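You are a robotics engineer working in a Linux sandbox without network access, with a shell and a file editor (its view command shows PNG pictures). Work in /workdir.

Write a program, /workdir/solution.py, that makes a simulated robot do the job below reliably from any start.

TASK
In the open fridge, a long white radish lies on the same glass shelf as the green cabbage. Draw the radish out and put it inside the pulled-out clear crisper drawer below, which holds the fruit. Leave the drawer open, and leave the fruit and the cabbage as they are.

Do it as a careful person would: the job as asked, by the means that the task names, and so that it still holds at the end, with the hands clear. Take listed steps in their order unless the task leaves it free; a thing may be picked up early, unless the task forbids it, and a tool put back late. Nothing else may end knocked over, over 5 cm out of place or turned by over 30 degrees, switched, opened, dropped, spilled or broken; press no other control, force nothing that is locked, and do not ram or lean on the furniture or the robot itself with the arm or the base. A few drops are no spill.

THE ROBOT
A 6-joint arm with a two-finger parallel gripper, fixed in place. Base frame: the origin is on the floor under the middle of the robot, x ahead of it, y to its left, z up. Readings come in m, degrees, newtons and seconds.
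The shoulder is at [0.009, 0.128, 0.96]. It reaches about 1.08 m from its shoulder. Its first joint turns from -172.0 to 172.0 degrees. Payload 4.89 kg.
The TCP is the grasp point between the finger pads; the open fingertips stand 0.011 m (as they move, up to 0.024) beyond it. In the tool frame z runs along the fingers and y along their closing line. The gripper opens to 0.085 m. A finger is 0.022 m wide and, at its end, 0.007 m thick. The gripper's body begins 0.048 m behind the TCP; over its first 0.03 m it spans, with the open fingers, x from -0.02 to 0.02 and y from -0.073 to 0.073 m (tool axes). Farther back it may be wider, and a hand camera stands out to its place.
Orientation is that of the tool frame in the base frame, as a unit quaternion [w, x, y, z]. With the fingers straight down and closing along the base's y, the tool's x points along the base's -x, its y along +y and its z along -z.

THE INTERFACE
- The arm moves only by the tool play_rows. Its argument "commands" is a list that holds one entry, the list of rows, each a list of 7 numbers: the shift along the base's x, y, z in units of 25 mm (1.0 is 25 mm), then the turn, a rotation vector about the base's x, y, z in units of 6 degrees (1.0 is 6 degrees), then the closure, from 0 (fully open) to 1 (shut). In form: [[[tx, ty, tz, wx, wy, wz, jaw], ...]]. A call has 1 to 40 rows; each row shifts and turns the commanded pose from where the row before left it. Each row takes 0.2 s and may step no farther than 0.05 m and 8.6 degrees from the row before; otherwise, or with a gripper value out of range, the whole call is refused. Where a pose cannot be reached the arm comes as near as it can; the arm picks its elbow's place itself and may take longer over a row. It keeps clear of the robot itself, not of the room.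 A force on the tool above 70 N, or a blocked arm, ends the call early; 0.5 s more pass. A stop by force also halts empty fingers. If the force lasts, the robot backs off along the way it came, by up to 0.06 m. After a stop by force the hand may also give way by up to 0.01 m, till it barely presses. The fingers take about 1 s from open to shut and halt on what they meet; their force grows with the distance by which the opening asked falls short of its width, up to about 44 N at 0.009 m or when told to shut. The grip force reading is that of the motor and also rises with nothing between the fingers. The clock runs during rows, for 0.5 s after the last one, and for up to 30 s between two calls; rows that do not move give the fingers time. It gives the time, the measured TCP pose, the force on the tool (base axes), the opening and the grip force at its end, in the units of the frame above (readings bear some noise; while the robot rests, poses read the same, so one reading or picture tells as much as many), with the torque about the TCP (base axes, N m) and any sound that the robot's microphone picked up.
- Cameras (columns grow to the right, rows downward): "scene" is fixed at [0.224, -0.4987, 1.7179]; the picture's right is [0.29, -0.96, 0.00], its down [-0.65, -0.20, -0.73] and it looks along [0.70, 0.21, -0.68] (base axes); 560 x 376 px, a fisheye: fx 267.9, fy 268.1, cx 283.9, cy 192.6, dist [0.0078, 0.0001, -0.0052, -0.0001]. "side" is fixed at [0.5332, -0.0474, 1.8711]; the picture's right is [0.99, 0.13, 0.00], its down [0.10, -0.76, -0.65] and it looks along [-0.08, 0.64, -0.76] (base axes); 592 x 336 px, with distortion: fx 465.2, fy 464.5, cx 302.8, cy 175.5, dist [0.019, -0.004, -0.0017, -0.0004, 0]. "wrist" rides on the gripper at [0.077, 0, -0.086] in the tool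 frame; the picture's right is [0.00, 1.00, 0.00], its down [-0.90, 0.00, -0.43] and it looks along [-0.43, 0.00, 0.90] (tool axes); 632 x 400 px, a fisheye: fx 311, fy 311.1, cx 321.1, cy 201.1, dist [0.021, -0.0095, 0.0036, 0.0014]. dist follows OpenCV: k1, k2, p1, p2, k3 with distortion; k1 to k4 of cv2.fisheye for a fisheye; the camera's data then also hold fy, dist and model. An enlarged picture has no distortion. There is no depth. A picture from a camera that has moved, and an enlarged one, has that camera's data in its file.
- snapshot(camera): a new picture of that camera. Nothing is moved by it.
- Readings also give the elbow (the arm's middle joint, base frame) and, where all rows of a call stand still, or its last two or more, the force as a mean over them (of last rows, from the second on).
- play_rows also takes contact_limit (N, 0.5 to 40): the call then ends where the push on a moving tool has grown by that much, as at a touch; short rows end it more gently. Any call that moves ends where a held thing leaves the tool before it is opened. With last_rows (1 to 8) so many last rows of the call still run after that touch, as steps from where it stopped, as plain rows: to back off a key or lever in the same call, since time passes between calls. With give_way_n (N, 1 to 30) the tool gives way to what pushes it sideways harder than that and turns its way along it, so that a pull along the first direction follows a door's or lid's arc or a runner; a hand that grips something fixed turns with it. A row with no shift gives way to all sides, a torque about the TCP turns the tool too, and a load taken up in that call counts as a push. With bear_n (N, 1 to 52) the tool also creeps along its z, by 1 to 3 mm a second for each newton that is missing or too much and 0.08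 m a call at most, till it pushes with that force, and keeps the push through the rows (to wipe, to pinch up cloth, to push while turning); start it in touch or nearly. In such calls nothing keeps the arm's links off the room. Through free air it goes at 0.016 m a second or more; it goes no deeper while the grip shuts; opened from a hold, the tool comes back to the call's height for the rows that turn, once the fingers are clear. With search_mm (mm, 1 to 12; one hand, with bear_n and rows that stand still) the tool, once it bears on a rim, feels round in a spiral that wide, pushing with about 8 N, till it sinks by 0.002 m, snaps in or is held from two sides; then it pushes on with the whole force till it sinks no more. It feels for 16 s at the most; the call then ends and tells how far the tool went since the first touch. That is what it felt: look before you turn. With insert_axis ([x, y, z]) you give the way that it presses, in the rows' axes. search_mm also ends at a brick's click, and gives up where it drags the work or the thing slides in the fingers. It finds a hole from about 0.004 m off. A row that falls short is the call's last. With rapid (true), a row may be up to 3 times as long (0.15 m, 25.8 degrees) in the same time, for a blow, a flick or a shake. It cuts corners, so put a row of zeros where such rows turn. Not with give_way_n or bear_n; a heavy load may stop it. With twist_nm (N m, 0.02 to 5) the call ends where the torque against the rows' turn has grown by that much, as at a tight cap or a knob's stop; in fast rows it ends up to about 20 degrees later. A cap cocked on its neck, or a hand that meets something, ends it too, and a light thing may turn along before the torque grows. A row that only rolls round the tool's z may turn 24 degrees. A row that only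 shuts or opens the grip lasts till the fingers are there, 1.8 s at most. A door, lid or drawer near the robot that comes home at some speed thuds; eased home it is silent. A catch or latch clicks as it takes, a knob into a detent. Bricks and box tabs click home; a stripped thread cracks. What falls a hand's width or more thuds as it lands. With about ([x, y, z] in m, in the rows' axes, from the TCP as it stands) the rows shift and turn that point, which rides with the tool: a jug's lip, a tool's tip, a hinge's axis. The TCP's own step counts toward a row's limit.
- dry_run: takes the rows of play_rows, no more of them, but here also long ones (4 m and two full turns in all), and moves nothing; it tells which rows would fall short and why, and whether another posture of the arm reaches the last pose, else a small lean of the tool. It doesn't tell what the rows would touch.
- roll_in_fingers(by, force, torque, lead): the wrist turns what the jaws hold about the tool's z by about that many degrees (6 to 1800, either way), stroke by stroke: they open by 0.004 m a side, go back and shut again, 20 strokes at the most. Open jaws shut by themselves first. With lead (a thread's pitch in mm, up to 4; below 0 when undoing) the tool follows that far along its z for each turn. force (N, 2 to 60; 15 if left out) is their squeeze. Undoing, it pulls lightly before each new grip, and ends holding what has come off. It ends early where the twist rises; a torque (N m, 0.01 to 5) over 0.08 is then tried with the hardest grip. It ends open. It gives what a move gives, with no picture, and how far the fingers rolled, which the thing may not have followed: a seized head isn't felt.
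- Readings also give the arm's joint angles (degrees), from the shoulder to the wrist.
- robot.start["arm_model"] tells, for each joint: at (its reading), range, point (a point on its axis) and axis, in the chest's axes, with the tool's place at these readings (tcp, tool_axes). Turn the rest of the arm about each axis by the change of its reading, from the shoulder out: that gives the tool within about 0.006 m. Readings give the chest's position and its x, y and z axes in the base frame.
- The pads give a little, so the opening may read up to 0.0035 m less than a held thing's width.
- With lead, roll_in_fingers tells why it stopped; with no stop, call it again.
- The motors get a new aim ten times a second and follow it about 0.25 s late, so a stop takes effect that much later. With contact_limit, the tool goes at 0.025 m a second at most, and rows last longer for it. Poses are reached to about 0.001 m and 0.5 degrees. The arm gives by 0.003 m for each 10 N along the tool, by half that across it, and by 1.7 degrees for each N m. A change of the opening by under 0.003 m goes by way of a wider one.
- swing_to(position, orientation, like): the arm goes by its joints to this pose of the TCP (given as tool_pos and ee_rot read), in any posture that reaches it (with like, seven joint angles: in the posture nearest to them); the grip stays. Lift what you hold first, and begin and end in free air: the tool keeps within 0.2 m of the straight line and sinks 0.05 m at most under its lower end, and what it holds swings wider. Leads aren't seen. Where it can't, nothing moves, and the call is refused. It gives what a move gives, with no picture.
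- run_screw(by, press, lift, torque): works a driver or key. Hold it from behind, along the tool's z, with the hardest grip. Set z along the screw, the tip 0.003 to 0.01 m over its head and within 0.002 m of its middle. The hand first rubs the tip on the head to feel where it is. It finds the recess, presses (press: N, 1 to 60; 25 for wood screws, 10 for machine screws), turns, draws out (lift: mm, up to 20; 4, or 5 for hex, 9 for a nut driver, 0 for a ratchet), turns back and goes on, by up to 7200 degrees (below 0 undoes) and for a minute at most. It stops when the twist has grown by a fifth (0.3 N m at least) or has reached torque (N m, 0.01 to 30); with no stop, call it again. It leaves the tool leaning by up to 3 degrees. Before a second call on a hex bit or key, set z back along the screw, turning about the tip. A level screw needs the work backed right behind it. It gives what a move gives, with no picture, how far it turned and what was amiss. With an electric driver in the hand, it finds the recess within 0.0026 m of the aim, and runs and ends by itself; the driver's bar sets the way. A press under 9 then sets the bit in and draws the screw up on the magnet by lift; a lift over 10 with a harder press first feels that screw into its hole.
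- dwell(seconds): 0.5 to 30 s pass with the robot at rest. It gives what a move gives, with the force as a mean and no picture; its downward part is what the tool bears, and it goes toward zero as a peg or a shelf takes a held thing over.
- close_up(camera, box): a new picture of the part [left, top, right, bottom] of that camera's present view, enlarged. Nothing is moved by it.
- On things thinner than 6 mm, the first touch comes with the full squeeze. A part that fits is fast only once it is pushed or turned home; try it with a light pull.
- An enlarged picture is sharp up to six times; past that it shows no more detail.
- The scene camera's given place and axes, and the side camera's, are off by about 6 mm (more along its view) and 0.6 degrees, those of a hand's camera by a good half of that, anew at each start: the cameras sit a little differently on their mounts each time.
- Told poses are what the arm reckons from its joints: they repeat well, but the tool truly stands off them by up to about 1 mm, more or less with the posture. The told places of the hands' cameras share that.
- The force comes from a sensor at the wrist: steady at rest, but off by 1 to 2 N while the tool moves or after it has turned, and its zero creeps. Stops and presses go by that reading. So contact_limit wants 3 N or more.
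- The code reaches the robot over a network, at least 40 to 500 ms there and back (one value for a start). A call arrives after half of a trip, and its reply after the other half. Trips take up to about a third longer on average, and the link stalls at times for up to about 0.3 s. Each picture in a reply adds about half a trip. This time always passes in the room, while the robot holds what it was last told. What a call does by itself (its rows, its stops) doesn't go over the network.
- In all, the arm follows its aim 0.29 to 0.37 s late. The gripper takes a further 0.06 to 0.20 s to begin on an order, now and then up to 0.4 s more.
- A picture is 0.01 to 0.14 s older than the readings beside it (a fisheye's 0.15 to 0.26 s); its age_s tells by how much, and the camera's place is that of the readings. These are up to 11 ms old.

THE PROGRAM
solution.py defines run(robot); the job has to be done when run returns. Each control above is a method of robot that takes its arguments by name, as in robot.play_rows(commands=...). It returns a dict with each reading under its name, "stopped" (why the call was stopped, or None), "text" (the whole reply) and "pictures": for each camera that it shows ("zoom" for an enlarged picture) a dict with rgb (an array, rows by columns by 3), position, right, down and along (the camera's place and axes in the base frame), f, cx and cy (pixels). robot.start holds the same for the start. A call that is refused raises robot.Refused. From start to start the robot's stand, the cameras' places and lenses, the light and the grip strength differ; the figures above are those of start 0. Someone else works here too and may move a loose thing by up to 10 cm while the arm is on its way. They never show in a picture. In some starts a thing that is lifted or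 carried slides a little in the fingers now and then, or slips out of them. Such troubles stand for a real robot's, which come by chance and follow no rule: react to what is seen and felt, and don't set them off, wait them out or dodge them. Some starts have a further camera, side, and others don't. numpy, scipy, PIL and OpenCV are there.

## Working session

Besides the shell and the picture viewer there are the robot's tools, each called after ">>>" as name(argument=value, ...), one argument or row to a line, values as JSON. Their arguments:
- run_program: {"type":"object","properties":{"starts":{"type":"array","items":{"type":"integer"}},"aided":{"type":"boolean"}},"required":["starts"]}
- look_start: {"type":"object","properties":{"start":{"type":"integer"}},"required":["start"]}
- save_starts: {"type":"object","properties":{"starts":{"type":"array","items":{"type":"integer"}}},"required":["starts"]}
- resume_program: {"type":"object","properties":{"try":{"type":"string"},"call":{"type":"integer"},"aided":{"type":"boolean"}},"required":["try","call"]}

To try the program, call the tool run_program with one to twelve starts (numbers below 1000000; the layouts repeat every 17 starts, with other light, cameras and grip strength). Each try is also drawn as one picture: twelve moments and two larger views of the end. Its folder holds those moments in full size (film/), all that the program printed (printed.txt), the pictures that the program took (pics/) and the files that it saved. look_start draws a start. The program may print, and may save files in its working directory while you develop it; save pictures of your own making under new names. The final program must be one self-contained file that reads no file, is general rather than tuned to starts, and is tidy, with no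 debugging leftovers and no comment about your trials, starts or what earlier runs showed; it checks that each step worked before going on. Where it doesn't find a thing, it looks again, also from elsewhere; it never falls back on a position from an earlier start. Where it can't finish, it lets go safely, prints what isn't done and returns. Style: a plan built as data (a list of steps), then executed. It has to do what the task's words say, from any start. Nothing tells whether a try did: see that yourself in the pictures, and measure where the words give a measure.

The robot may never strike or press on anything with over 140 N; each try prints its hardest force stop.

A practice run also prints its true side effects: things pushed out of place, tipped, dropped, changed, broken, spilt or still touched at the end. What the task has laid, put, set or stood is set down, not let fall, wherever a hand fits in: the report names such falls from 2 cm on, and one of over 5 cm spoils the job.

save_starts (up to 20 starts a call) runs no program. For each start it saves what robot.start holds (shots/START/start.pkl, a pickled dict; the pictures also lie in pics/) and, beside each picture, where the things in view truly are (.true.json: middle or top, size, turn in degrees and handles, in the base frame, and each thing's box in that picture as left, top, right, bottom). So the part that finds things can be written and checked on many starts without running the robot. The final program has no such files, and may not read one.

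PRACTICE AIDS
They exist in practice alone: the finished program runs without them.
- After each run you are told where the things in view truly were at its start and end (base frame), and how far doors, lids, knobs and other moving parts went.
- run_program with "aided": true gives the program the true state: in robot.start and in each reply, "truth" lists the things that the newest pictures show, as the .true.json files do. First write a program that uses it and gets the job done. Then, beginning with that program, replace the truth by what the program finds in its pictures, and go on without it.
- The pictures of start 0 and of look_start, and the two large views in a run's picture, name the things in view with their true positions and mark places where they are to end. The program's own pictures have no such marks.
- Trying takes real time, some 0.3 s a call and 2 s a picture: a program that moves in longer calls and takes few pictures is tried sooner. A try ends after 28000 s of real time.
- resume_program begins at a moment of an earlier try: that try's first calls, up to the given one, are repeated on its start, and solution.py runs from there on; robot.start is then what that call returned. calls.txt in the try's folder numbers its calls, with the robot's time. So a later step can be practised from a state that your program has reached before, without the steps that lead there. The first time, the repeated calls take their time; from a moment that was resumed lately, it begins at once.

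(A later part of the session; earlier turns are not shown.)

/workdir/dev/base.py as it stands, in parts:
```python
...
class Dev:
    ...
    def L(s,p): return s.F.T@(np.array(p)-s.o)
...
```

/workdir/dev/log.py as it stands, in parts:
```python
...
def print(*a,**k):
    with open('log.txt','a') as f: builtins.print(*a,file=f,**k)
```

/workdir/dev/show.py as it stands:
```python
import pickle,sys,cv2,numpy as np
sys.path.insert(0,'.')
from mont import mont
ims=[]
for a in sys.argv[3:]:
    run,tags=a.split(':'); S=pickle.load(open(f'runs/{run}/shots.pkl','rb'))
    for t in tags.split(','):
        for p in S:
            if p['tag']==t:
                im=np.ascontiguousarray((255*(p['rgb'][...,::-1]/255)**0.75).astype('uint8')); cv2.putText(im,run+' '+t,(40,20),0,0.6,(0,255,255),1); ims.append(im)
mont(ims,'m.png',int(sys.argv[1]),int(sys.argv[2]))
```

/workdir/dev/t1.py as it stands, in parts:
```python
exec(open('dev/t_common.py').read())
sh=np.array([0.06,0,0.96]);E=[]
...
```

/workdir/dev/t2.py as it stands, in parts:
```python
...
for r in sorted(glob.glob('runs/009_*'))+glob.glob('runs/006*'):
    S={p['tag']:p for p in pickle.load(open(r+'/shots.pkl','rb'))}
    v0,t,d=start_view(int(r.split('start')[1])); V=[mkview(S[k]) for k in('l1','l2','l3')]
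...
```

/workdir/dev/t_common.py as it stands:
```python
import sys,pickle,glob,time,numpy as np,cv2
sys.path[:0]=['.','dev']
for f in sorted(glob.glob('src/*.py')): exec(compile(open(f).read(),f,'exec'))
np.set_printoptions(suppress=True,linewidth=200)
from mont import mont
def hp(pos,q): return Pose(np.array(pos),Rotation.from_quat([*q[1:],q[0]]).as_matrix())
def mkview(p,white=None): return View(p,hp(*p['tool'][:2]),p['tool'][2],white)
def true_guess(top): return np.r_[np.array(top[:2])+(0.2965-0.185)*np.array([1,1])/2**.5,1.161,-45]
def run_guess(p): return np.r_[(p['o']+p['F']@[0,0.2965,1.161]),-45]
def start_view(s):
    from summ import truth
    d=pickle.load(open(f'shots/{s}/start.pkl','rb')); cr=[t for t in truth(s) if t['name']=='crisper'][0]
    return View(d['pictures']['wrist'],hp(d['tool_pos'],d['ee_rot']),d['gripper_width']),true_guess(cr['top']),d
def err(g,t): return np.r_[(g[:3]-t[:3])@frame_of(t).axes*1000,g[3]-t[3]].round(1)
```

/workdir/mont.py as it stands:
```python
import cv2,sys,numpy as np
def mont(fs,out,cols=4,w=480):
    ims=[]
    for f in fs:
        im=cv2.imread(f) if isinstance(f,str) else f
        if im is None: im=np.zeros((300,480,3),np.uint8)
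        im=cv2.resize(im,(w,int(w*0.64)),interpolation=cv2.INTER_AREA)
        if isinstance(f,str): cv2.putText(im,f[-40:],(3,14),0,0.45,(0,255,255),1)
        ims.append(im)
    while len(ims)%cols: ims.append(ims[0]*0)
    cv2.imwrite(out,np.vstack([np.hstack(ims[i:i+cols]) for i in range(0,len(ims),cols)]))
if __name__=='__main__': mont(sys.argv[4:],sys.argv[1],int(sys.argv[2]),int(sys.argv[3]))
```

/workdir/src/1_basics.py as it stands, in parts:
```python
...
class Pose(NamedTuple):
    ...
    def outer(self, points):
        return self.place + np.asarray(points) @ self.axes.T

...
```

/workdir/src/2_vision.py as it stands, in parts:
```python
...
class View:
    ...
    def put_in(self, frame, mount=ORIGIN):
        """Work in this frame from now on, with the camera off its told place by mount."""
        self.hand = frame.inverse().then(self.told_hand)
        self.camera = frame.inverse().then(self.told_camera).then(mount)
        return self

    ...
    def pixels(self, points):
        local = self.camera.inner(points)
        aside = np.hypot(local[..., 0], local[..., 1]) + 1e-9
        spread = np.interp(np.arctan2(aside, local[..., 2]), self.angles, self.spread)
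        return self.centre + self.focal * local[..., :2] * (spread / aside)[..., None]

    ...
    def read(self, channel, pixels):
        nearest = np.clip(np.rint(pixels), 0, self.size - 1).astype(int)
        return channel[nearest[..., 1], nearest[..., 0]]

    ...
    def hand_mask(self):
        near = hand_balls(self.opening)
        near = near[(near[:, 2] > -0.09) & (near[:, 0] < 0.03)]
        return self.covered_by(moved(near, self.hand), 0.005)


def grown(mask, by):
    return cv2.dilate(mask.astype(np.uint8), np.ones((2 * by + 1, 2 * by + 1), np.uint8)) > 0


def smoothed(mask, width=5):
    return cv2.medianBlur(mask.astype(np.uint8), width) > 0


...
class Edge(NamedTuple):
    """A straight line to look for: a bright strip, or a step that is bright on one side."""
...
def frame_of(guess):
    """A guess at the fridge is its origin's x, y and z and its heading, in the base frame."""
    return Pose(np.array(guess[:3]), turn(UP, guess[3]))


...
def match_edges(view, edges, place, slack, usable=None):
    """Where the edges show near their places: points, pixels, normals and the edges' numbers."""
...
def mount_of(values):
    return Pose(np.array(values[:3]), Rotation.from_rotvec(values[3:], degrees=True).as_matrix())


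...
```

>>> run_program(
  starts=[14,15,16,17,18,19,20,21,22,23],
  aided=true,
)

```text
start 14: the program ran to its end; ended at 33 s after 25 calls; force stops 0; side effects: none; picture: runs/011_start14/film.png
truly, at the start (base frame, m): white radish middle [0.656, 0.581, 1.198], turned -138.0 degrees; crisper top [0.496, 0.497, 0.989], turned -45.0 degrees; lower right door bin middle [0.503, 0.042, 1.302], turned 72.0 degrees; upper right door bin middle [0.503, 0.042, 1.507], turned 72.0 degrees; right fridge door middle [0.585, 0.045, 1.337], turned to 117.0 degrees (shut 0.0, open 125.0); orange middle [0.524, 0.313, 1.023], turned 165.0 degrees; orange middle [0.466, 0.358, 1.024], turned 95.0 degrees; orange middle [0.417, 0.412, 1.026], turned 27.0 degrees; crisper drawer middle [0.455, 0.455, 1.049], slid to 0.25 (shut 0.0, open 0.25); apple middle [0.365, 0.459, 1.021], turned -25.0 degrees
truly, at the end (base frame, m): white radish middle [0.656, 0.581, 1.198], turned -138.0 degrees; crisper top [0.496, 0.497, 0.989], turned -45.0 degrees; crisper drawer middle [0.455, 0.455, 1.049], slid to 0.25 (shut 0.0, open 0.25); cabbage middle [0.754, 0.516, 1.245], turned -45.0 degrees; orange middle [0.466, 0.358, 1.024], turned 95.0 degrees; orange middle [0.417, 0.412, 1.026], turned 27.0 degrees; orange middle [0.524, 0.313, 1.023], turned 165.0 degrees; glass shelf middle [0.675, 0.676, 1.367], turned -45.0 degrees; leaf scrap middle [0.507, 0.452, 0.982], turned -45.0 degrees; leaf scrap middle [0.57, 0.453, 0.982], turned -45.0 degrees; apple middle [0.365, 0.459, 1.021], turned -25.0 degrees; leaf crumb middle [0.522, 0.535, 0.982], turned -45.0 degrees; glass shelf middle [0.685, 0.686, 1.159], turned -45.0 degrees; leaf scrap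 middle [0.412, 0.537, 0.982], turned -45.0 degrees; glass shelf middle [0.676, 0.677, 1.495], turned -45.0 degrees; orange middle [0.292, 0.531, 1.023], turned -45.0 degrees
truly, parts that move: right fridge door turns from 0 (shut) to 125 (open) degrees: 117 at the start, 117 to 117 on the way, 117 at the end; crisper drawer slides from 0 (shut) to 250 (open) mm: 250 at the start, 250 to 250 on the way, 250 at the end; left fridge door turns from 0 (shut) to 130 (open) degrees: 128 at the start, 128 to 128 on the way, 128 at the end

start 15: the program ran to its end; ended at 34 s after 25 calls; force stops 0; side effects: none; picture: runs/011_start15/film.png
truly, at the start (base frame, m): white radish middle [0.55, 0.546, 1.198], turned -138.0 degrees; crisper top [0.39, 0.461, 0.989], turned -45.0 degrees; crisper drawer middle [0.349, 0.419, 1.049], slid to 0.25 (shut 0.0, open 0.25); orange middle [0.311, 0.376, 1.026], turned 27.0 degrees; apple middle [0.259, 0.424, 1.021], turned -25.0 degrees; orange middle [0.36, 0.323, 1.024], turned 95.0 degrees; orange middle [0.186, 0.495, 1.023], turned -45.0 degrees; orange middle [0.418, 0.277, 1.023], turned 165.0 degrees; leaf scrap middle [0.401, 0.416, 0.982], turned -45.0 degrees; leaf scrap middle [0.306, 0.502, 0.982], turned -45.0 degrees; leaf crumb middle [0.417, 0.499, 0.982], turned -45.0 degrees; leaf scrap middle [0.464, 0.418, 0.982], turned -45.0 degrees; cabbage middle [0.648, 0.48, 1.245], turned -45.0 degrees; lower right door bin middle [0.397, 0.007, 1.302], turned 72.0 degrees; glass shelf middle [0.579, 0.65, 1.159], turned -45.0 degrees; glass shelf middle [0.57, 0.64, 1.367], turned -45.0 degrees
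truly, at the end (base frame, m): white radish middle [0.55, 0.546, 1.198], turned -138.0 degrees; crisper top [0.39, 0.461, 0.989], turned -45.0 degrees; cabbage middle [0.648, 0.48, 1.245], turned -45.0 degrees; crisper drawer middle [0.349, 0.419, 1.049], slid to 0.25 (shut 0.0, open 0.25); orange middle [0.36, 0.323, 1.024], turned 95.0 degrees; orange middle [0.311, 0.376, 1.026], turned 27.0 degrees; orange middle [0.418, 0.277, 1.023], turned 165.0 degrees; glass shelf middle [0.57, 0.64, 1.367], turned -45.0 degrees; leaf scrap middle [0.401, 0.416, 0.982], turned -45.0 degrees; leaf scrap middle [0.464, 0.418, 0.982], turned -45.0 degrees; apple middle [0.259, 0.424, 1.021], turned -25.0 degrees; leaf crumb middle [0.417, 0.499, 0.982], turned -45.0 degrees; glass shelf middle [0.579, 0.65, 1.159], turned -45.0 degrees; leaf scrap middle [0.306, 0.502, 0.982], turned -45.0 degrees; glass shelf middle [0.57, 0.641, 1.495], turned -45.0 degrees; orange middle [0.186, 0.495, 1.023], turned -45.0 degrees
truly, parts that move: crisper drawer slides from 0 (shut) to 250 (open) mm: 250 at the start, 250 to 250 on the way, 250 at the end; left fridge door turns from 0 (shut) to 130 (open) degrees: 128 at the start, 128 to 128 on the way, 128 at the end; thermostat dial turns from -112 (shut) to 112 (open) degrees: -22.5 at the start, -22.5 to -22.5 on the way, -22.5 at the end

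start 16: the program ran to its end; ended at 26 s after 25 calls; force stops 0; side effects: none; picture: runs/011_start16/film.png
truly, at the start (base frame, m): white radish middle [0.549, 0.546, 1.198], turned -138.0 degrees; crisper top [0.39, 0.461, 0.989], turned -45.0 degrees; upper left door bin middle [-0.088, 0.498, 1.432], turned -173.0 degrees; left fridge door middle [-0.07, 0.578, 1.336], turned to 128.0 degrees (shut 0.0, open 130.0); sealing strip middle [-0.21, 0.502, 1.318], turned to 90.0 degrees (shut 0.0, open 90.0); lower left door bin middle [-0.088, 0.498, 1.077], turned -173.0 degrees; orange middle [0.186, 0.495, 1.023], turned -45.0 degrees; apple middle [0.259, 0.424, 1.021], turned -25.0 degrees; orange middle [0.311, 0.376, 1.026], turned 27.0 degrees; crisper drawer middle [0.348, 0.419, 1.049], slid to 0.25 (shut 0.0, open 0.25)
truly, at the end (base frame, m): white radish middle [0.549, 0.546, 1.198], turned -138.0 degrees; crisper top [0.39, 0.461, 0.989], turned -45.0 degrees; crisper drawer middle [0.348, 0.419, 1.049], slid to 0.25 (shut 0.0, open 0.25); cabbage middle [0.648, 0.48, 1.245], turned -45.0 degrees; orange middle [0.36, 0.323, 1.024], turned 95.0 degrees; orange middle [0.311, 0.376, 1.026], turned 27.0 degrees; orange middle [0.418, 0.277, 1.023], turned 165.0 degrees; glass shelf middle [0.569, 0.641, 1.367], turned -45.0 degrees; leaf scrap middle [0.401, 0.416, 0.982], turned -45.0 degrees; leaf scrap middle [0.464, 0.418, 0.982], turned -45.0 degrees; apple middle [0.259, 0.424, 1.021], turned -25.0 degrees; glass shelf middle [0.579, 0.65, 1.159], turned -45.0 degrees; leaf scrap middle [0.306, 0.502, 0.982], turned -45.0 degrees; glass shelf middle [0.57, 0.641, 1.495], turned -45.0 degrees; orange middle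 [0.186, 0.495, 1.023], turned -45.0 degrees; pale leaf strip middle [0.427, 0.307, 0.93], turned -45.0 degrees
truly, parts that move: left fridge door turns from 0 (shut) to 130 (open) degrees: 128 at the start, 128 to 128 on the way, 128 at the end; sealing strip turns from 0 (shut) to 90 (open) degrees: 90 at the start, 90 to 90 on the way, 90 at the end; crisper drawer slides from 0 (shut) to 250 (open) mm: 250 at the start, 250 to 250 on the way, 250 at the end; right fridge door turns from 0 (shut) to 125 (open) degrees: 117 at the start, 117 to 117 on the way, 117 at the end; thermostat dial turns from -112 (shut) to 112 (open) degrees: -22.5 at the start, -22.5 to -22.5 on the way, -22.5 at the end

start 17: the program ran to its end; ended at 26 s after 25 calls; force stops 0; side effects: none; picture: runs/011_start17/film.png
truly, at the start (base frame, m): white radish middle [0.726, 0.581, 1.198], turned -138.0 degrees; crisper top [0.567, 0.497, 0.989], turned -45.0 degrees; upper left door bin middle [0.089, 0.534, 1.432], turned -173.0 degrees; left fridge door middle [0.107, 0.613, 1.336], turned to 128.0 degrees (shut 0.0, open 130.0); sealing strip middle [-0.033, 0.537, 1.318], turned to 90.0 degrees (shut 0.0, open 90.0); lower right door bin middle [0.574, 0.042, 1.302], turned 72.0 degrees; apple middle [0.436, 0.459, 1.021], turned -25.0 degrees; orange middle [0.488, 0.412, 1.026], turned 27.0 degrees; orange middle [0.363, 0.531, 1.023], turned -45.0 degrees; upper right door bin middle [0.574, 0.042, 1.507], turned 72.0 degrees; lower left door bin middle [0.089, 0.534, 1.077], turned -173.0 degrees; orange middle [0.537, 0.358, 1.024], turned 95.0 degrees; crisper drawer middle [0.525, 0.455, 1.049], slid to 0.25 (shut 0.0, open 0.25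)
truly, at the end (base frame, m): white radish middle [0.726, 0.581, 1.198], turned -138.0 degrees; crisper top [0.567, 0.497, 0.989], turned -45.0 degrees; crisper drawer middle [0.525, 0.455, 1.049], slid to 0.25 (shut 0.0, open 0.25); cabbage middle [0.825, 0.516, 1.245], turned -45.0 degrees; orange middle [0.537, 0.358, 1.024], turned 95.0 degrees; orange middle [0.488, 0.412, 1.026], turned 27.0 degrees; orange middle [0.595, 0.313, 1.023], turned 165.0 degrees; glass shelf middle [0.746, 0.676, 1.367], turned -45.0 degrees; leaf scrap middle [0.578, 0.452, 0.982], turned -45.0 degrees; leaf scrap middle [0.641, 0.453, 0.982], turned -45.0 degrees; apple middle [0.436, 0.459, 1.021], turned -25.0 degrees; leaf crumb middle [0.593, 0.535, 0.982], turned -45.0 degrees; glass shelf middle [0.756, 0.686, 1.159], turned -45.0 degrees; leaf scrap middle [0.482, 0.537, 0.982], turned -45.0 degrees; glass shelf middle [0.747, 0.677, 1.495], turned -45.0 degrees; orange middle [0.363, 0.531, 1.023], turned -45.0 degrees
truly, parts that move: left fridge door turns from 0 (shut) to 130 (open) degrees: 128 at the start, 128 to 128 on the way, 128 at the end; sealing strip turns from 0 (shut) to 90 (open) degrees: 90 at the start, 90 to 90 on the way, 90 at the end; crisper drawer slides from 0 (shut) to 250 (open) mm: 250 at the start, 250 to 250 on the way, 250 at the end; right fridge door turns from 0 (shut) to 125 (open) degrees: 117 at the start, 117 to 117 on the way, 117 at the end

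start 18: the program ran to its end; ended at 30 s after 25 calls; force stops 0; side effects: none; picture: runs/011_start18/film.png
truly, at the start (base frame, m): white radish middle [0.691, 0.546, 1.198], turned -138.0 degrees; crisper top [0.532, 0.461, 0.989], turned -45.0 degrees; upper left door bin middle [0.054, 0.498, 1.432], turned -173.0 degrees; left fridge door middle [0.072, 0.578, 1.336], turned to 128.0 degrees (shut 0.0, open 130.0); sealing strip middle [-0.069, 0.502, 1.318], turned to 90.0 degrees (shut 0.0, open 90.0); lower left door bin middle [0.054, 0.498, 1.077], turned -173.0 degrees; orange middle [0.328, 0.495, 1.023], turned -45.0 degrees; apple middle [0.4, 0.424, 1.021], turned -25.0 degrees; orange middle [0.453, 0.376, 1.026], turned 27.0 degrees; crisper drawer middle [0.49, 0.419, 1.049], slid to 0.25 (shut 0.0, open 0.25)
truly, at the end (base frame, m): white radish middle [0.691, 0.546, 1.198], turned -138.0 degrees; crisper top [0.532, 0.461, 0.989], turned -45.0 degrees; crisper drawer middle [0.49, 0.419, 1.049], slid to 0.25 (shut 0.0, open 0.25); cabbage middle [0.79, 0.48, 1.245], turned -45.0 degrees; orange middle [0.502, 0.323, 1.024], turned 95.0 degrees; orange middle [0.453, 0.376, 1.026], turned 27.0 degrees; orange middle [0.559, 0.277, 1.023], turned 165.0 degrees; glass shelf middle [0.711, 0.64, 1.367], turned -45.0 degrees; leaf scrap middle [0.542, 0.416, 0.982], turned -45.0 degrees; leaf scrap middle [0.605, 0.418, 0.982], turned -45.0 degrees; apple middle [0.4, 0.424, 1.021], turned -25.0 degrees; glass shelf middle [0.721, 0.65, 1.159], turned -45.0 degrees; glass shelf middle [0.712, 0.641, 1.495], turned -45.0 degrees; orange middle [0.328, 0.495, 1.023], turned -45.0 degrees; pale leaf strip middle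 [0.569, 0.307, 0.93], turned -45.0 degrees; lower right door bin middle [0.539, 0.007, 1.302], turned 72.0 degrees
truly, parts that move: left fridge door turns from 0 (shut) to 130 (open) degrees: 128 at the start, 128 to 128 on the way, 128 at the end; sealing strip turns from 0 (shut) to 90 (open) degrees: 90 at the start, 90 to 90 on the way, 90 at the end; crisper drawer slides from 0 (shut) to 250 (open) mm: 250 at the start, 250 to 250 on the way, 250 at the end; right fridge door turns from 0 (shut) to 125 (open) degrees: 117 at the start, 117 to 117 on the way, 117 at the end

start 19: the program ran to its end; ended at 40 s after 25 calls; force stops 0; side effects: none; picture: runs/011_start19/film.png
truly, at the start (base frame, m): white radish middle [0.585, 0.581, 1.198], turned -138.0 degrees; crisper top [0.425, 0.497, 0.989], turned -45.0 degrees; lower right door bin middle [0.433, 0.042, 1.302], turned 72.0 degrees; upper right door bin middle [0.433, 0.042, 1.507], turned 72.0 degrees; orange middle [0.347, 0.412, 1.026], turned 27.0 degrees; orange middle [0.395, 0.358, 1.024], turned 95.0 degrees; crisper drawer middle [0.384, 0.455, 1.049], slid to 0.25 (shut 0.0, open 0.25); apple middle [0.294, 0.459, 1.021], turned -25.0 degrees; right fridge door middle [0.515, 0.045, 1.337], turned to 117.0 degrees (shut 0.0, open 125.0); orange middle [0.453, 0.313, 1.023], turned 165.0 degrees; upper left door bin middle [-0.052, 0.533, 1.432], turned -173.0 degrees; orange middle [0.221, 0.531, 1.023], turned -45.0 degrees; left fridge door middle [-0.034, 0.613, 1.336], turned to 128.0 degrees (shut 0.0, open 130.0); leaf scrap middle [0.436, 0.452, 0.982], turned -45.0 degrees
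truly, at the end (base frame, m): white radish middle [0.585, 0.581, 1.198], turned -138.0 degrees; crisper top [0.425, 0.497, 0.989], turned -45.0 degrees; crisper drawer middle [0.384, 0.455, 1.049], slid to 0.25 (shut 0.0, open 0.25); cabbage middle [0.684, 0.516, 1.245], turned -45.0 degrees; orange middle [0.395, 0.358, 1.024], turned 95.0 degrees; orange middle [0.347, 0.412, 1.026], turned 27.0 degrees; orange middle [0.453, 0.313, 1.023], turned 165.0 degrees; glass shelf middle [0.605, 0.676, 1.367], turned -45.0 degrees; leaf scrap middle [0.436, 0.452, 0.982], turned -45.0 degrees; leaf scrap middle [0.499, 0.453, 0.982], turned -45.0 degrees; apple middle [0.294, 0.459, 1.021], turned -25.0 degrees; glass shelf middle [0.615, 0.686, 1.159], turned -45.0 degrees; leaf scrap middle [0.341, 0.537, 0.982], turned -45.0 degrees; orange middle [0.221, 0.531, 1.023], turned -45.0 degrees; pale leaf strip middle [0.463, 0.342, 0.93], turned -45.0 degrees; lower right door bin middle [0.433, 0.042, 1.302], turned 72.0 degrees
truly, parts that move: crisper drawer slides from 0 (shut) to 250 (open) mm: 250 at the start, 250 to 250 on the way, 250 at the end; right fridge door turns from 0 (shut) to 125 (open) degrees: 117 at the start, 117 to 117 on the way, 117 at the end; left fridge door turns from 0 (shut) to 130 (open) degrees: 128 at the start, 128 to 128 on the way, 128 at the end

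start 20: the program ran to its end; ended at 29 s after 25 calls; force stops 0; side effects: none; picture: runs/011_start20/film.png
truly, at the start (base frame, m): white radish middle [0.62, 0.546, 1.198], turned -138.0 degrees; crisper top [0.461, 0.461, 0.989], turned -45.0 degrees; lower right door bin middle [0.468, 0.007, 1.302], turned 72.0 degrees; right fridge door middle [0.55, 0.01, 1.337], turned to 117.0 degrees (shut 0.0, open 125.0); upper right door bin middle [0.468, 0.007, 1.507], turned 72.0 degrees; orange middle [0.431, 0.323, 1.024], turned 95.0 degrees; orange middle [0.489, 0.277, 1.023], turned 165.0 degrees; orange middle [0.382, 0.376, 1.026], turned 27.0 degrees; crisper drawer middle [0.419, 0.419, 1.049], slid to 0.25 (shut 0.0, open 0.25); apple middle [0.33, 0.424, 1.021], turned -25.0 degrees; orange middle [0.257, 0.496, 1.023], turned -45.0 degrees; cabbage middle [0.719, 0.48, 1.245], turned -45.0 degrees; leaf scrap middle [0.535, 0.418, 0.982], turned -45.0 degrees
truly, at the end (base frame, m): white radish middle [0.62, 0.546, 1.198], turned -138.0 degrees; crisper top [0.461, 0.461, 0.989], turned -45.0 degrees; cabbage middle [0.719, 0.48, 1.245], turned -45.0 degrees; crisper drawer middle [0.419, 0.419, 1.049], slid to 0.25 (shut 0.0, open 0.25); orange middle [0.431, 0.323, 1.024], turned 95.0 degrees; orange middle [0.382, 0.376, 1.026], turned 27.0 degrees; orange middle [0.489, 0.277, 1.023], turned 165.0 degrees; glass shelf middle [0.64, 0.641, 1.367], turned -45.0 degrees; leaf scrap middle [0.471, 0.416, 0.982], turned -45.0 degrees; leaf scrap middle [0.535, 0.418, 0.982], turned -45.0 degrees; apple middle [0.33, 0.424, 1.021], turned -25.0 degrees; leaf crumb middle [0.487, 0.5, 0.982], turned -45.0 degrees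; glass shelf middle [0.65, 0.65, 1.159], turned -45.0 degrees; glass shelf middle [0.641, 0.641, 1.495], turned -45.0 degrees; orange middle [0.257, 0.496, 1.023], turned -45.0 degrees; pale leaf strip middle [0.498, 0.307, 0.93], turned -45.0 degrees
truly, parts that move: right fridge door turns from 0 (shut) to 125 (open) degrees: 117 at the start, 117 to 117 on the way, 117 at the end; crisper drawer slides from 0 (shut) to 250 (open) mm: 250 at the start, 250 to 250 on the way, 250 at the end; left fridge door turns from 0 (shut) to 130 (open) degrees: 128 at the start, 128 to 128 on the way, 128 at the end; thermostat dial turns from -112 (shut) to 112 (open) degrees: -22.5 at the start, -22.5 to -22.5 on the way, -22.5 at the end

start 21: the program ran to its end; ended at 27 s after 25 calls; force stops 0; side effects: none; picture: runs/011_start21/film.png
truly, at the start (base frame, m): white radish middle [0.656, 0.581, 1.198], turned -138.0 degrees; crisper top [0.496, 0.497, 0.989], turned -45.0 degrees; lower right door bin middle [0.503, 0.042, 1.302], turned 72.0 degrees; upper right door bin middle [0.503, 0.042, 1.507], turned 72.0 degrees; right fridge door middle [0.585, 0.045, 1.337], turned to 117.0 degrees (shut 0.0, open 125.0); orange middle [0.466, 0.358, 1.024], turned 95.0 degrees; orange middle [0.524, 0.313, 1.023], turned 165.0 degrees; orange middle [0.417, 0.412, 1.026], turned 27.0 degrees
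truly, at the end (base frame, m): white radish middle [0.656, 0.581, 1.198], turned -138.0 degrees; crisper top [0.496, 0.497, 0.989], turned -45.0 degrees; crisper drawer middle [0.455, 0.455, 1.049], slid to 0.25 (shut 0.0, open 0.25); cabbage middle [0.754, 0.516, 1.245], turned -45.0 degrees; orange middle [0.466, 0.358, 1.024], turned 95.0 degrees; orange middle [0.417, 0.412, 1.026], turned 27.0 degrees; orange middle [0.524, 0.313, 1.023], turned 165.0 degrees; glass shelf middle [0.675, 0.676, 1.367], turned -45.0 degrees; leaf scrap middle [0.507, 0.452, 0.982], turned -45.0 degrees; leaf scrap middle [0.57, 0.453, 0.982], turned -45.0 degrees; apple middle [0.365, 0.459, 1.021], turned -25.0 degrees; leaf crumb middle [0.522, 0.535, 0.982], turned -45.0 degrees; glass shelf middle [0.685, 0.686, 1.159], turned -45.0 degrees; leaf scrap middle [0.412, 0.537, 0.982], turned -45.0 degrees; glass shelf middle [0.676, 0.677, 1.495], turned -45.0 degrees; orange middle [0.292, 0.531, 1.023], turned -45.0 degrees
truly, parts that move: right fridge door turns from 0 (shut) to 125 (open) degrees: 117 at the start, 117 to 117 on the way, 117 at the end; crisper drawer slides from 0 (shut) to 250 (open) mm: 250 at the start, 250 to 250 on the way, 250 at the end; left fridge door turns from 0 (shut) to 130 (open) degrees: 128 at the start, 128 to 128 on the way, 128 at the end

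start 22: the program ran to its end; ended at 31 s after 25 calls; force stops 0; side effects: none; picture: runs/011_start22/film.png
truly, at the start (base frame, m): white radish middle [0.549, 0.546, 1.198], turned -138.0 degrees; crisper top [0.39, 0.461, 0.989], turned -45.0 degrees; upper left door bin middle [-0.088, 0.498, 1.432], turned -173.0 degrees; left fridge door middle [-0.07, 0.578, 1.336], turned to 128.0 degrees (shut 0.0, open 130.0); sealing strip middle [-0.21, 0.502, 1.318], turned to 90.0 degrees (shut 0.0, open 90.0); orange middle [0.186, 0.495, 1.023], turned -45.0 degrees; apple middle [0.259, 0.424, 1.021], turned -25.0 degrees; lower left door bin middle [-0.088, 0.498, 1.077], turned -173.0 degrees; orange middle [0.311, 0.376, 1.026], turned 27.0 degrees; crisper drawer middle [0.348, 0.419, 1.049], slid to 0.25 (shut 0.0, open 0.25); orange middle [0.36, 0.323, 1.024], turned 95.0 degrees
truly, at the end (base frame, m): white radish middle [0.549, 0.546, 1.198], turned -138.0 degrees; crisper top [0.39, 0.461, 0.989], turned -45.0 degrees; crisper drawer middle [0.348, 0.419, 1.049], slid to 0.25 (shut 0.0, open 0.25); cabbage middle [0.648, 0.48, 1.245], turned -45.0 degrees; orange middle [0.36, 0.323, 1.024], turned 95.0 degrees; orange middle [0.311, 0.376, 1.026], turned 27.0 degrees; orange middle [0.418, 0.277, 1.023], turned 165.0 degrees; glass shelf middle [0.569, 0.641, 1.367], turned -45.0 degrees; leaf scrap middle [0.401, 0.416, 0.982], turned -45.0 degrees; leaf scrap middle [0.464, 0.418, 0.982], turned -45.0 degrees; apple middle [0.259, 0.424, 1.021], turned -25.0 degrees; leaf crumb middle [0.416, 0.5, 0.982], turned -45.0 degrees; glass shelf middle [0.579, 0.65, 1.159], turned -45.0 degrees; leaf scrap middle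 [0.306, 0.502, 0.982], turned -45.0 degrees; glass shelf middle [0.57, 0.641, 1.495], turned -45.0 degrees; orange middle [0.186, 0.495, 1.023], turned -45.0 degrees
truly, parts that move: left fridge door turns from 0 (shut) to 130 (open) degrees: 128 at the start, 128 to 128 on the way, 128 at the end; sealing strip turns from 0 (shut) to 90 (open) degrees: 90 at the start, 90 to 90 on the way, 90 at the end; crisper drawer slides from 0 (shut) to 250 (open) mm: 250 at the start, 250 to 250 on the way, 250 at the end; right fridge door turns from 0 (shut) to 125 (open) degrees: 117 at the start, 117 to 117 on the way, 117 at the end

start 23: the program ran to its end; ended at 28 s after 25 calls; force stops 0; side effects: none; picture: runs/011_start23/film.png
truly, at the start (base frame, m): white radish middle [0.726, 0.581, 1.198], turned -138.0 degrees; crisper top [0.567, 0.497, 0.989], turned -45.0 degrees; lower right door bin middle [0.574, 0.042, 1.302], turned 72.0 degrees; upper right door bin middle [0.574, 0.042, 1.507], turned 72.0 degrees; upper left door bin middle [0.089, 0.534, 1.432], turned -173.0 degrees; right fridge door middle [0.656, 0.045, 1.337], turned to 117.0 degrees (shut 0.0, open 125.0); orange middle [0.488, 0.412, 1.026], turned 27.0 degrees; orange middle [0.537, 0.358, 1.024], turned 95.0 degrees; apple middle [0.436, 0.459, 1.021], turned -25.0 degrees; crisper drawer middle [0.525, 0.455, 1.049], slid to 0.25 (shut 0.0, open 0.25); left fridge door middle [0.107, 0.613, 1.336], turned to 128.0 degrees (shut 0.0, open 130.0); orange middle [0.595, 0.313, 1.023], turned 165.0 degrees; orange middle [0.363, 0.531, 1.023], turned -45.0 degrees
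truly, at the end (base frame, m): white radish middle [0.726, 0.581, 1.198], turned -138.0 degrees; crisper top [0.567, 0.497, 0.989], turned -45.0 degrees; crisper drawer middle [0.525, 0.455, 1.049], slid to 0.25 (shut 0.0, open 0.25); cabbage middle [0.825, 0.516, 1.245], turned -45.0 degrees; orange middle [0.537, 0.358, 1.024], turned 95.0 degrees; orange middle [0.488, 0.412, 1.026], turned 27.0 degrees; orange middle [0.595, 0.313, 1.023], turned 165.0 degrees; glass shelf middle [0.746, 0.676, 1.367], turned -45.0 degrees; leaf scrap middle [0.578, 0.452, 0.982], turned -45.0 degrees; leaf scrap middle [0.641, 0.453, 0.982], turned -45.0 degrees; apple middle [0.436, 0.459, 1.021], turned -25.0 degrees; leaf crumb middle [0.593, 0.535, 0.982], turned -45.0 degrees; glass shelf middle [0.756, 0.686, 1.159], turned -45.0 degrees; leaf scrap middle [0.482, 0.537, 0.982], turned -45.0 degrees; glass shelf middle [0.747, 0.677, 1.495], turned -45.0 degrees; orange middle [0.363, 0.531, 1.023], turned -45.0 degrees
truly, parts that move: right fridge door turns from 0 (shut) to 125 (open) degrees: 117 at the start, 117 to 117 on the way, 117 at the end; crisper drawer slides from 0 (shut) to 250 (open) mm: 250 at the start, 250 to 250 on the way, 250 at the end; left fridge door turns from 0 (shut) to 130 (open) degrees: 128 at the start, 128 to 128 on the way, 128 at the end; sealing strip turns from 0 (shut) to 90 (open) degrees: 90 at the start, 90 to 90 on the way, 90 at the end; thermostat dial turns from -112 (shut) to 112 (open) degrees: -22.5 at the start, -22.5 to -22.5 on the way, -22.5 at the end
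```

```bash
cd /workdir && grep -hiE "leant|hardest|blocked|reach" runs/011_*/log.txt | cut -c1-300 | head; cut -c1-170 runs/011_start16/log.txt; python dev/show.py 4 474 011_start16:s,s2,l1,l2,l3,pre,d1,d2 011_start23:s,s2,l1,l2,l3,pre,d1,d2
```

```text
s2 t 7.6 p [-0.035  0.068  1.39 ] F [ 0.9 -0.2 -0.5] Mt [-0.19 -0.18 -0.06] w 0.0851 0.0  ["out of reach, approached as far as the arm can: row 1 (row 1: the arm would meet the robot's body; short by 0.013 m and 3.0 degrees)"]
s2 t 6.8 p [-0.036  0.067  1.392] F [-0.5 -0.6  1.2] Mt [ 0.06 -0.02  0.07] w 0.0851 0.0  ["out of reach, approached as far as the arm can: row 1 (row 1: the arm would meet the robot's body; short by 0.015 m and 4.0 degrees)"]
s2 t 9.6 p [-0.034  0.05   1.357] F [-0.4  3.5  1.6] Mt [0.   0.53 0.01] w 0.0851 0.0  ["out of reach, approached as far as the arm can: row 2 (row 2: the arm would meet the robot's body; short by 0.004 m and 1.0 degrees)"]
s2 t 7.5 p [-0.036  0.068  1.392] F [2.3 3.  0.1] Mt [-0.47  0.41  0.02] w 0.0853 0.1  ["out of reach, approached as far as the arm can: row 1 (row 1: the arm would meet the robot's body; short by 0.015 m and 3.0 degrees)"]
face t 2.4 p [-0.018  0.01   1.36 ] F [-0.9 -0.2 -0.2] Mt [ 0.11 -0.06  0.02] w 0.0851 0.1  
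s t 4.6 p [-0.035  0.068  1.402] F [-0.5 -0.5  0.7] Mt [ 0.06 -0.05  0.07] w 0.0851 0.1  
s2 t 6.8 p [-0.036  0.067  1.392] F [-0.5 -0.6  1.2] Mt [ 0.06 -0.02  0.07] w 0.0851 0.0  ["out of reach, approached as far as the arm can: row 1 (row 1: the arm would me
l1 t 9.8 p [-0.04   0.086  1.322] F [-0.6 -0.2  0.2] Mt [ 0.04 -0.02  0.02] w 0.0851 0.1  
l2 t 12.8 p [0.05  0.171 1.31 ] F [-0.6 -0.5  0.5] Mt [ 0.05 -0.06  0.02] w 0.0851 0.0  
l3 t 15.8 p [-0.07   0.172  1.282] F [-0.6 -0.6  0.7] Mt [-0.   -0.08  0.05] w 0.0851 0.1  
pre t 18.8 p [0.042 0.247 1.258] F [-0.4 -0.7  0.6] Mt [ 0.03 -0.05  0.05] w 0.0851 0.1  
d1 t 22.0 p [-0.04   0.136  1.281] F [-0.4  0.4 -0.1] Mt [-0.02  0.01  0.01] w 0.0851 0.1  
d2 t 24.8 p [0.06  0.167 1.281] F [-0.7  0.   0. ] Mt [ 0.07 -0.04  0.03] w 0.0851 0.1  
```

View /workdir/m.png

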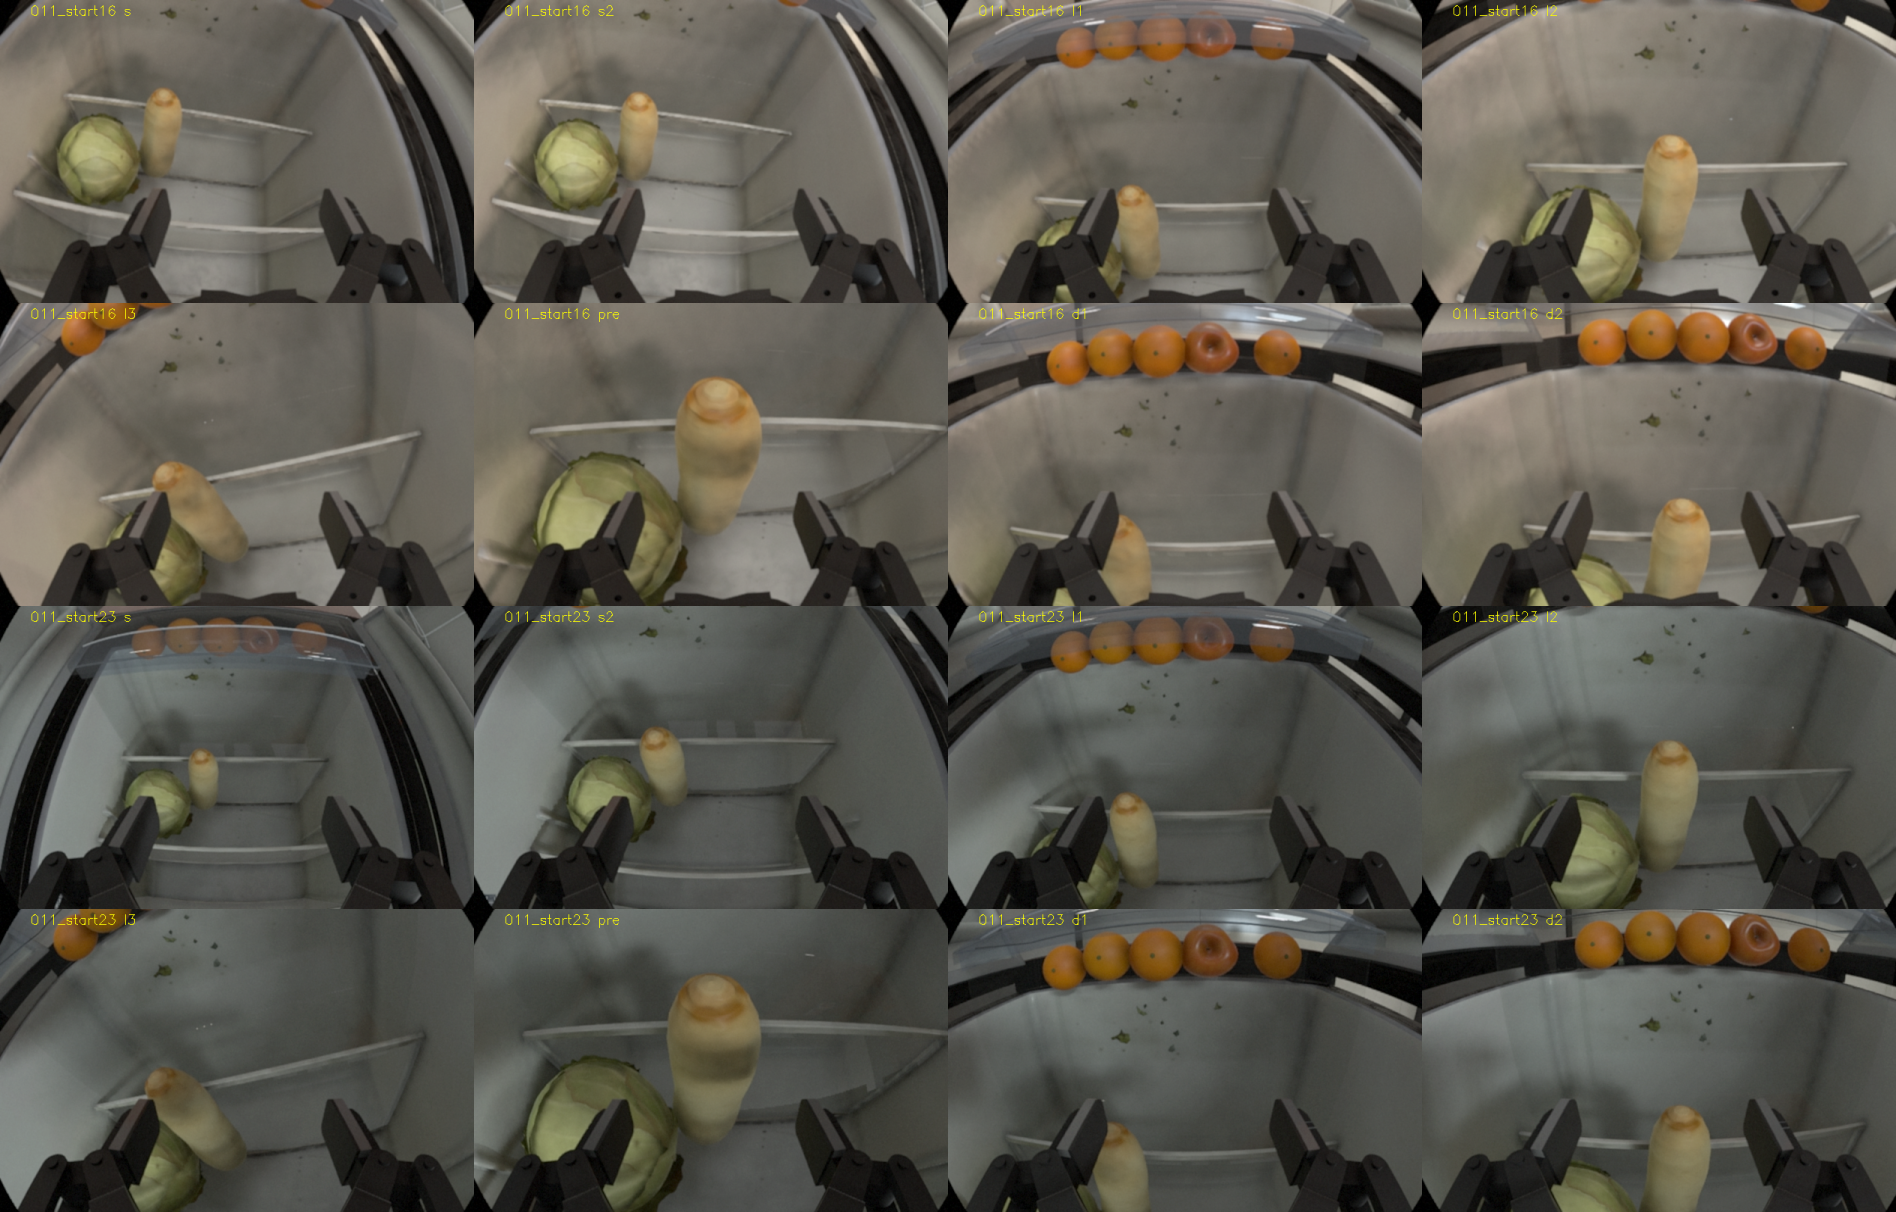

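```bash
cd /workdir && cat > dev/cal.py <<'E'
exec(open('dev/t_common.py').read())
from scipy.sparse import lil_matrix
runs=sorted(glob.glob('runs/011_*'))+['runs/010_start0']+[f'runs/009_start{k}' for k in (1,2,3,8,10,12,13)]
D=[]
for r in runs:
    S=[p for p in pickle.load(open(r+'/shots.pkl','rb')) if p['tag'] in 's s2 l1 l2 l3 pre d1 d2 a b c face'.split()]
    v0,t,d=start_view(int(r.split('start')[1])); V=[v0]+[mkview(p) for p in S]
    U=[~grown(v.put_in(ORIGIN).hand_mask()|v.black|smoothed(np.hypot(v.red,v.yellow)>0.22,9),5) for v in V]
    D.append((V,U,t))
E0=list(FRIDGE_EDGES); F0=list(FINGER_EDGES)
def basis(e):
    a=np.argmax(abs(np.subtract(e.end,e.start))); return np.delete(np.eye(3),a,0)
n=len(E0); m=len(F0)
x=np.zeros(2*(n+m)+6*len(D)); sc=np.array([0.003]*3+[0.3]*3)
def offs(x): return np.array([x[2*i:2*i+2]@basis(e) for i,e in enumerate(E0+F0)])
def edges(x):
    o=offs(x); L=[Edge(tuple(e.start+o[i]),tuple(e.end+o[i]),e.bright_side) for i,e in enumerate(E0+F0)]; return L[:n],L[n:]
for slack in (12,8,5,4):
    E,F=edges(x); o0=offs(x); M=[]
    for k,(V,U,t) in enumerate(D):
        mt=mount_of(x[2*(n+m)+6*k:][:6])
        for v,u in zip(V,U):
            v.put_in(frame_of(t),mt)
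            M.append((k,v,False,*match_edges(v,E,ORIGIN.outer,slack,u)))
            if v is V[1] or v is V[2]: M.append((k,v,True,*match_edges(v,F,v.hand.outer,2*slack-4)))
    def res(x,sep=False):
        o=offs(x)-o0; R=[]
        for k,v,h,P,f,N,I in M:
            v.put_in(frame_of(D[k][2]),mount_of(x[2*(n+m)+6*k:][:6]))
            P=v.hand.outer(P+o[I+n]) if h else P+o[I]
            R.append(((v.pixels(P)-f)*N).sum(-1))
        if sep: return R
        return np.concatenate(R+[(x[2*(n+m):].reshape(-1,6)/sc).ravel(),x[:2*n]/0.02,x[2*n:2*(n+m)]/0.001])
    x=least_squares(res,x,loss='cauchy',f_scale=slack/4,x_scale=np.r_[np.full(2*(n+m),0.003),np.tile(sc,len(D))],max_nfev=8).x
    R=res(x,True)
    print(slack)
    for i,e in enumerate(sum(edges(x),[])):
        r=np.concatenate([r[mm[-1]+(n if mm[2] else 0)==i] for r,mm in zip(R,M)])
        if slack==4: print(i,np.round(e.start,4),np.round(e.end,4),len(r),'mad',np.median(abs(r)).round(2),'in2',(abs(r)<2).mean().round(2))
mm=x[2*(n+m):].reshape(-1,6)*[1000,1000,1000,1,1,1]; print(mm.round(2),mm.mean(0).round(2),mm.std(0).round(2))
pickle.dump((runs,x[2*(n+m):].reshape(-1,6),[tuple(e) for e in edges(x)[0]],[tuple(e) for e in edges(x)[1]]),open('dev/cal.pkl','wb'))
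ims=[]
for (k,v,h,P,f,N,I),r in zip(M,R):
    if k not in (2,9): continue
    if not h:
        im=np.ascontiguousarray((255*(v.picture['rgb'][...,::-1]/255)**0.7).astype('uint8')); ims.append(im)
    for a,b,c in zip(f,N,r): cv2.circle(im,tuple(np.rint(a).astype(int)),1,(0,255,0) if abs(c)<1.5 else (0,0,255),-1)
mont([ims[i] for i in (0,1,3,4,5,7,9,10,11,12,13,17)],'m.png',3,632)
E
time python dev/cal.py
```

```text
12
8
5
4
0 [-0.235   0.0022 -0.0034] [ 0.235   0.0022 -0.0034] 2361 mad 0.49 in2 0.96
1 [-0.235  -0.0259  0.2047] [ 0.235  -0.0259  0.2047] 460 mad 0.46 in2 0.97
2 [-0.235  -0.0253  0.333 ] [ 0.235  -0.0253  0.333 ] 64 mad 0.44 in2 0.97
3 [-0.2757 -0.1845 -0.14  ] [-0.2757 -0.1845  0.3   ] 1098 mad 0.04 in2 1.0
4 [ 0.2783 -0.1846 -0.14  ] [ 0.2783 -0.1846  0.3   ] 1303 mad 0.4 in2 0.98
5 [-0.24   -0.1849 -0.1967] [ 0.24   -0.1849 -0.1967] 447 mad 1.04 in2 0.81
6 [-0.008  -0.0423  0.0105] [ 0.009  -0.0423  0.0105] 278 mad 0.43 in2 1.0
7 [ 0.0113 -0.044   0.0076] [ 0.0113 -0.048   0.0076] 230 mad 0.41 in2 0.99
8 [-0.0119 -0.0432 -0.02  ] [-0.0119 -0.0432  0.007 ] 282 mad 0.15 in2 1.0
9 [-0.008   0.0432  0.0127] [0.009  0.0432 0.0127] 253 mad 0.37 in2 1.0
10 [0.0109 0.044  0.0072] [0.0109 0.048  0.0072] 87 mad 0.84 in2 0.8
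11 [-0.0127  0.0435 -0.02  ] [-0.0127  0.0435  0.007 ] 288 mad 0.4 in2 1.0
[[ 0.75  1.18  0.38 -0.14 -0.17  0.28]
 [ 4.41 -4.02  1.46 -0.06  0.09  0.23]
 [-2.68  0.42 -3.05 -0.04  0.08  0.09]
 [ 2.04 -0.69  2.73 -0.17  0.07 -0.01]
 [ 0.19  0.93 -0.32 -0.    0.11 -0.17]
 [ 3.62  2.15 -0.62  0.32  0.02  0.43]
 [ 2.94  3.36 -5.42  0.18 -0.29  0.26]
 [ 1.94  1.89 -0.5   0.21  0.2  -0.26]
 [ 0.76  1.58  2.81  0.28  0.27  0.1 ]
 [ 1.    2.76  8.41  0.46 -0.4   0.4 ]
 [ 2.75  1.67 -3.43  0.45 -0.21  0.43]
 [-0.    1.41 -0.76  0.02  0.31  0.04]
 [ 3.98  0.48 -9.36  0.34  0.17 -0.01]
 [-0.93  0.34  0.15 -0.03  0.12 -0.36]
 [-1.62  4.03  1.78  0.29 -0.33 -0.35]
 [-1.77 -1.54 -0.13 -0.24  0.05  0.23]
 [-1.06 -2.38 -2.43 -0.26 -0.07  0.03]
 [-2.75  5.75  7.51  0.29  0.03  0.6 ]] [ 0.75  1.07 -0.04  0.11  0.    0.11] [2.2  2.24 4.04 0.23 0.2  0.27]
real	0m51.488s
user	0m52.473s
sys	0m1.331s
```

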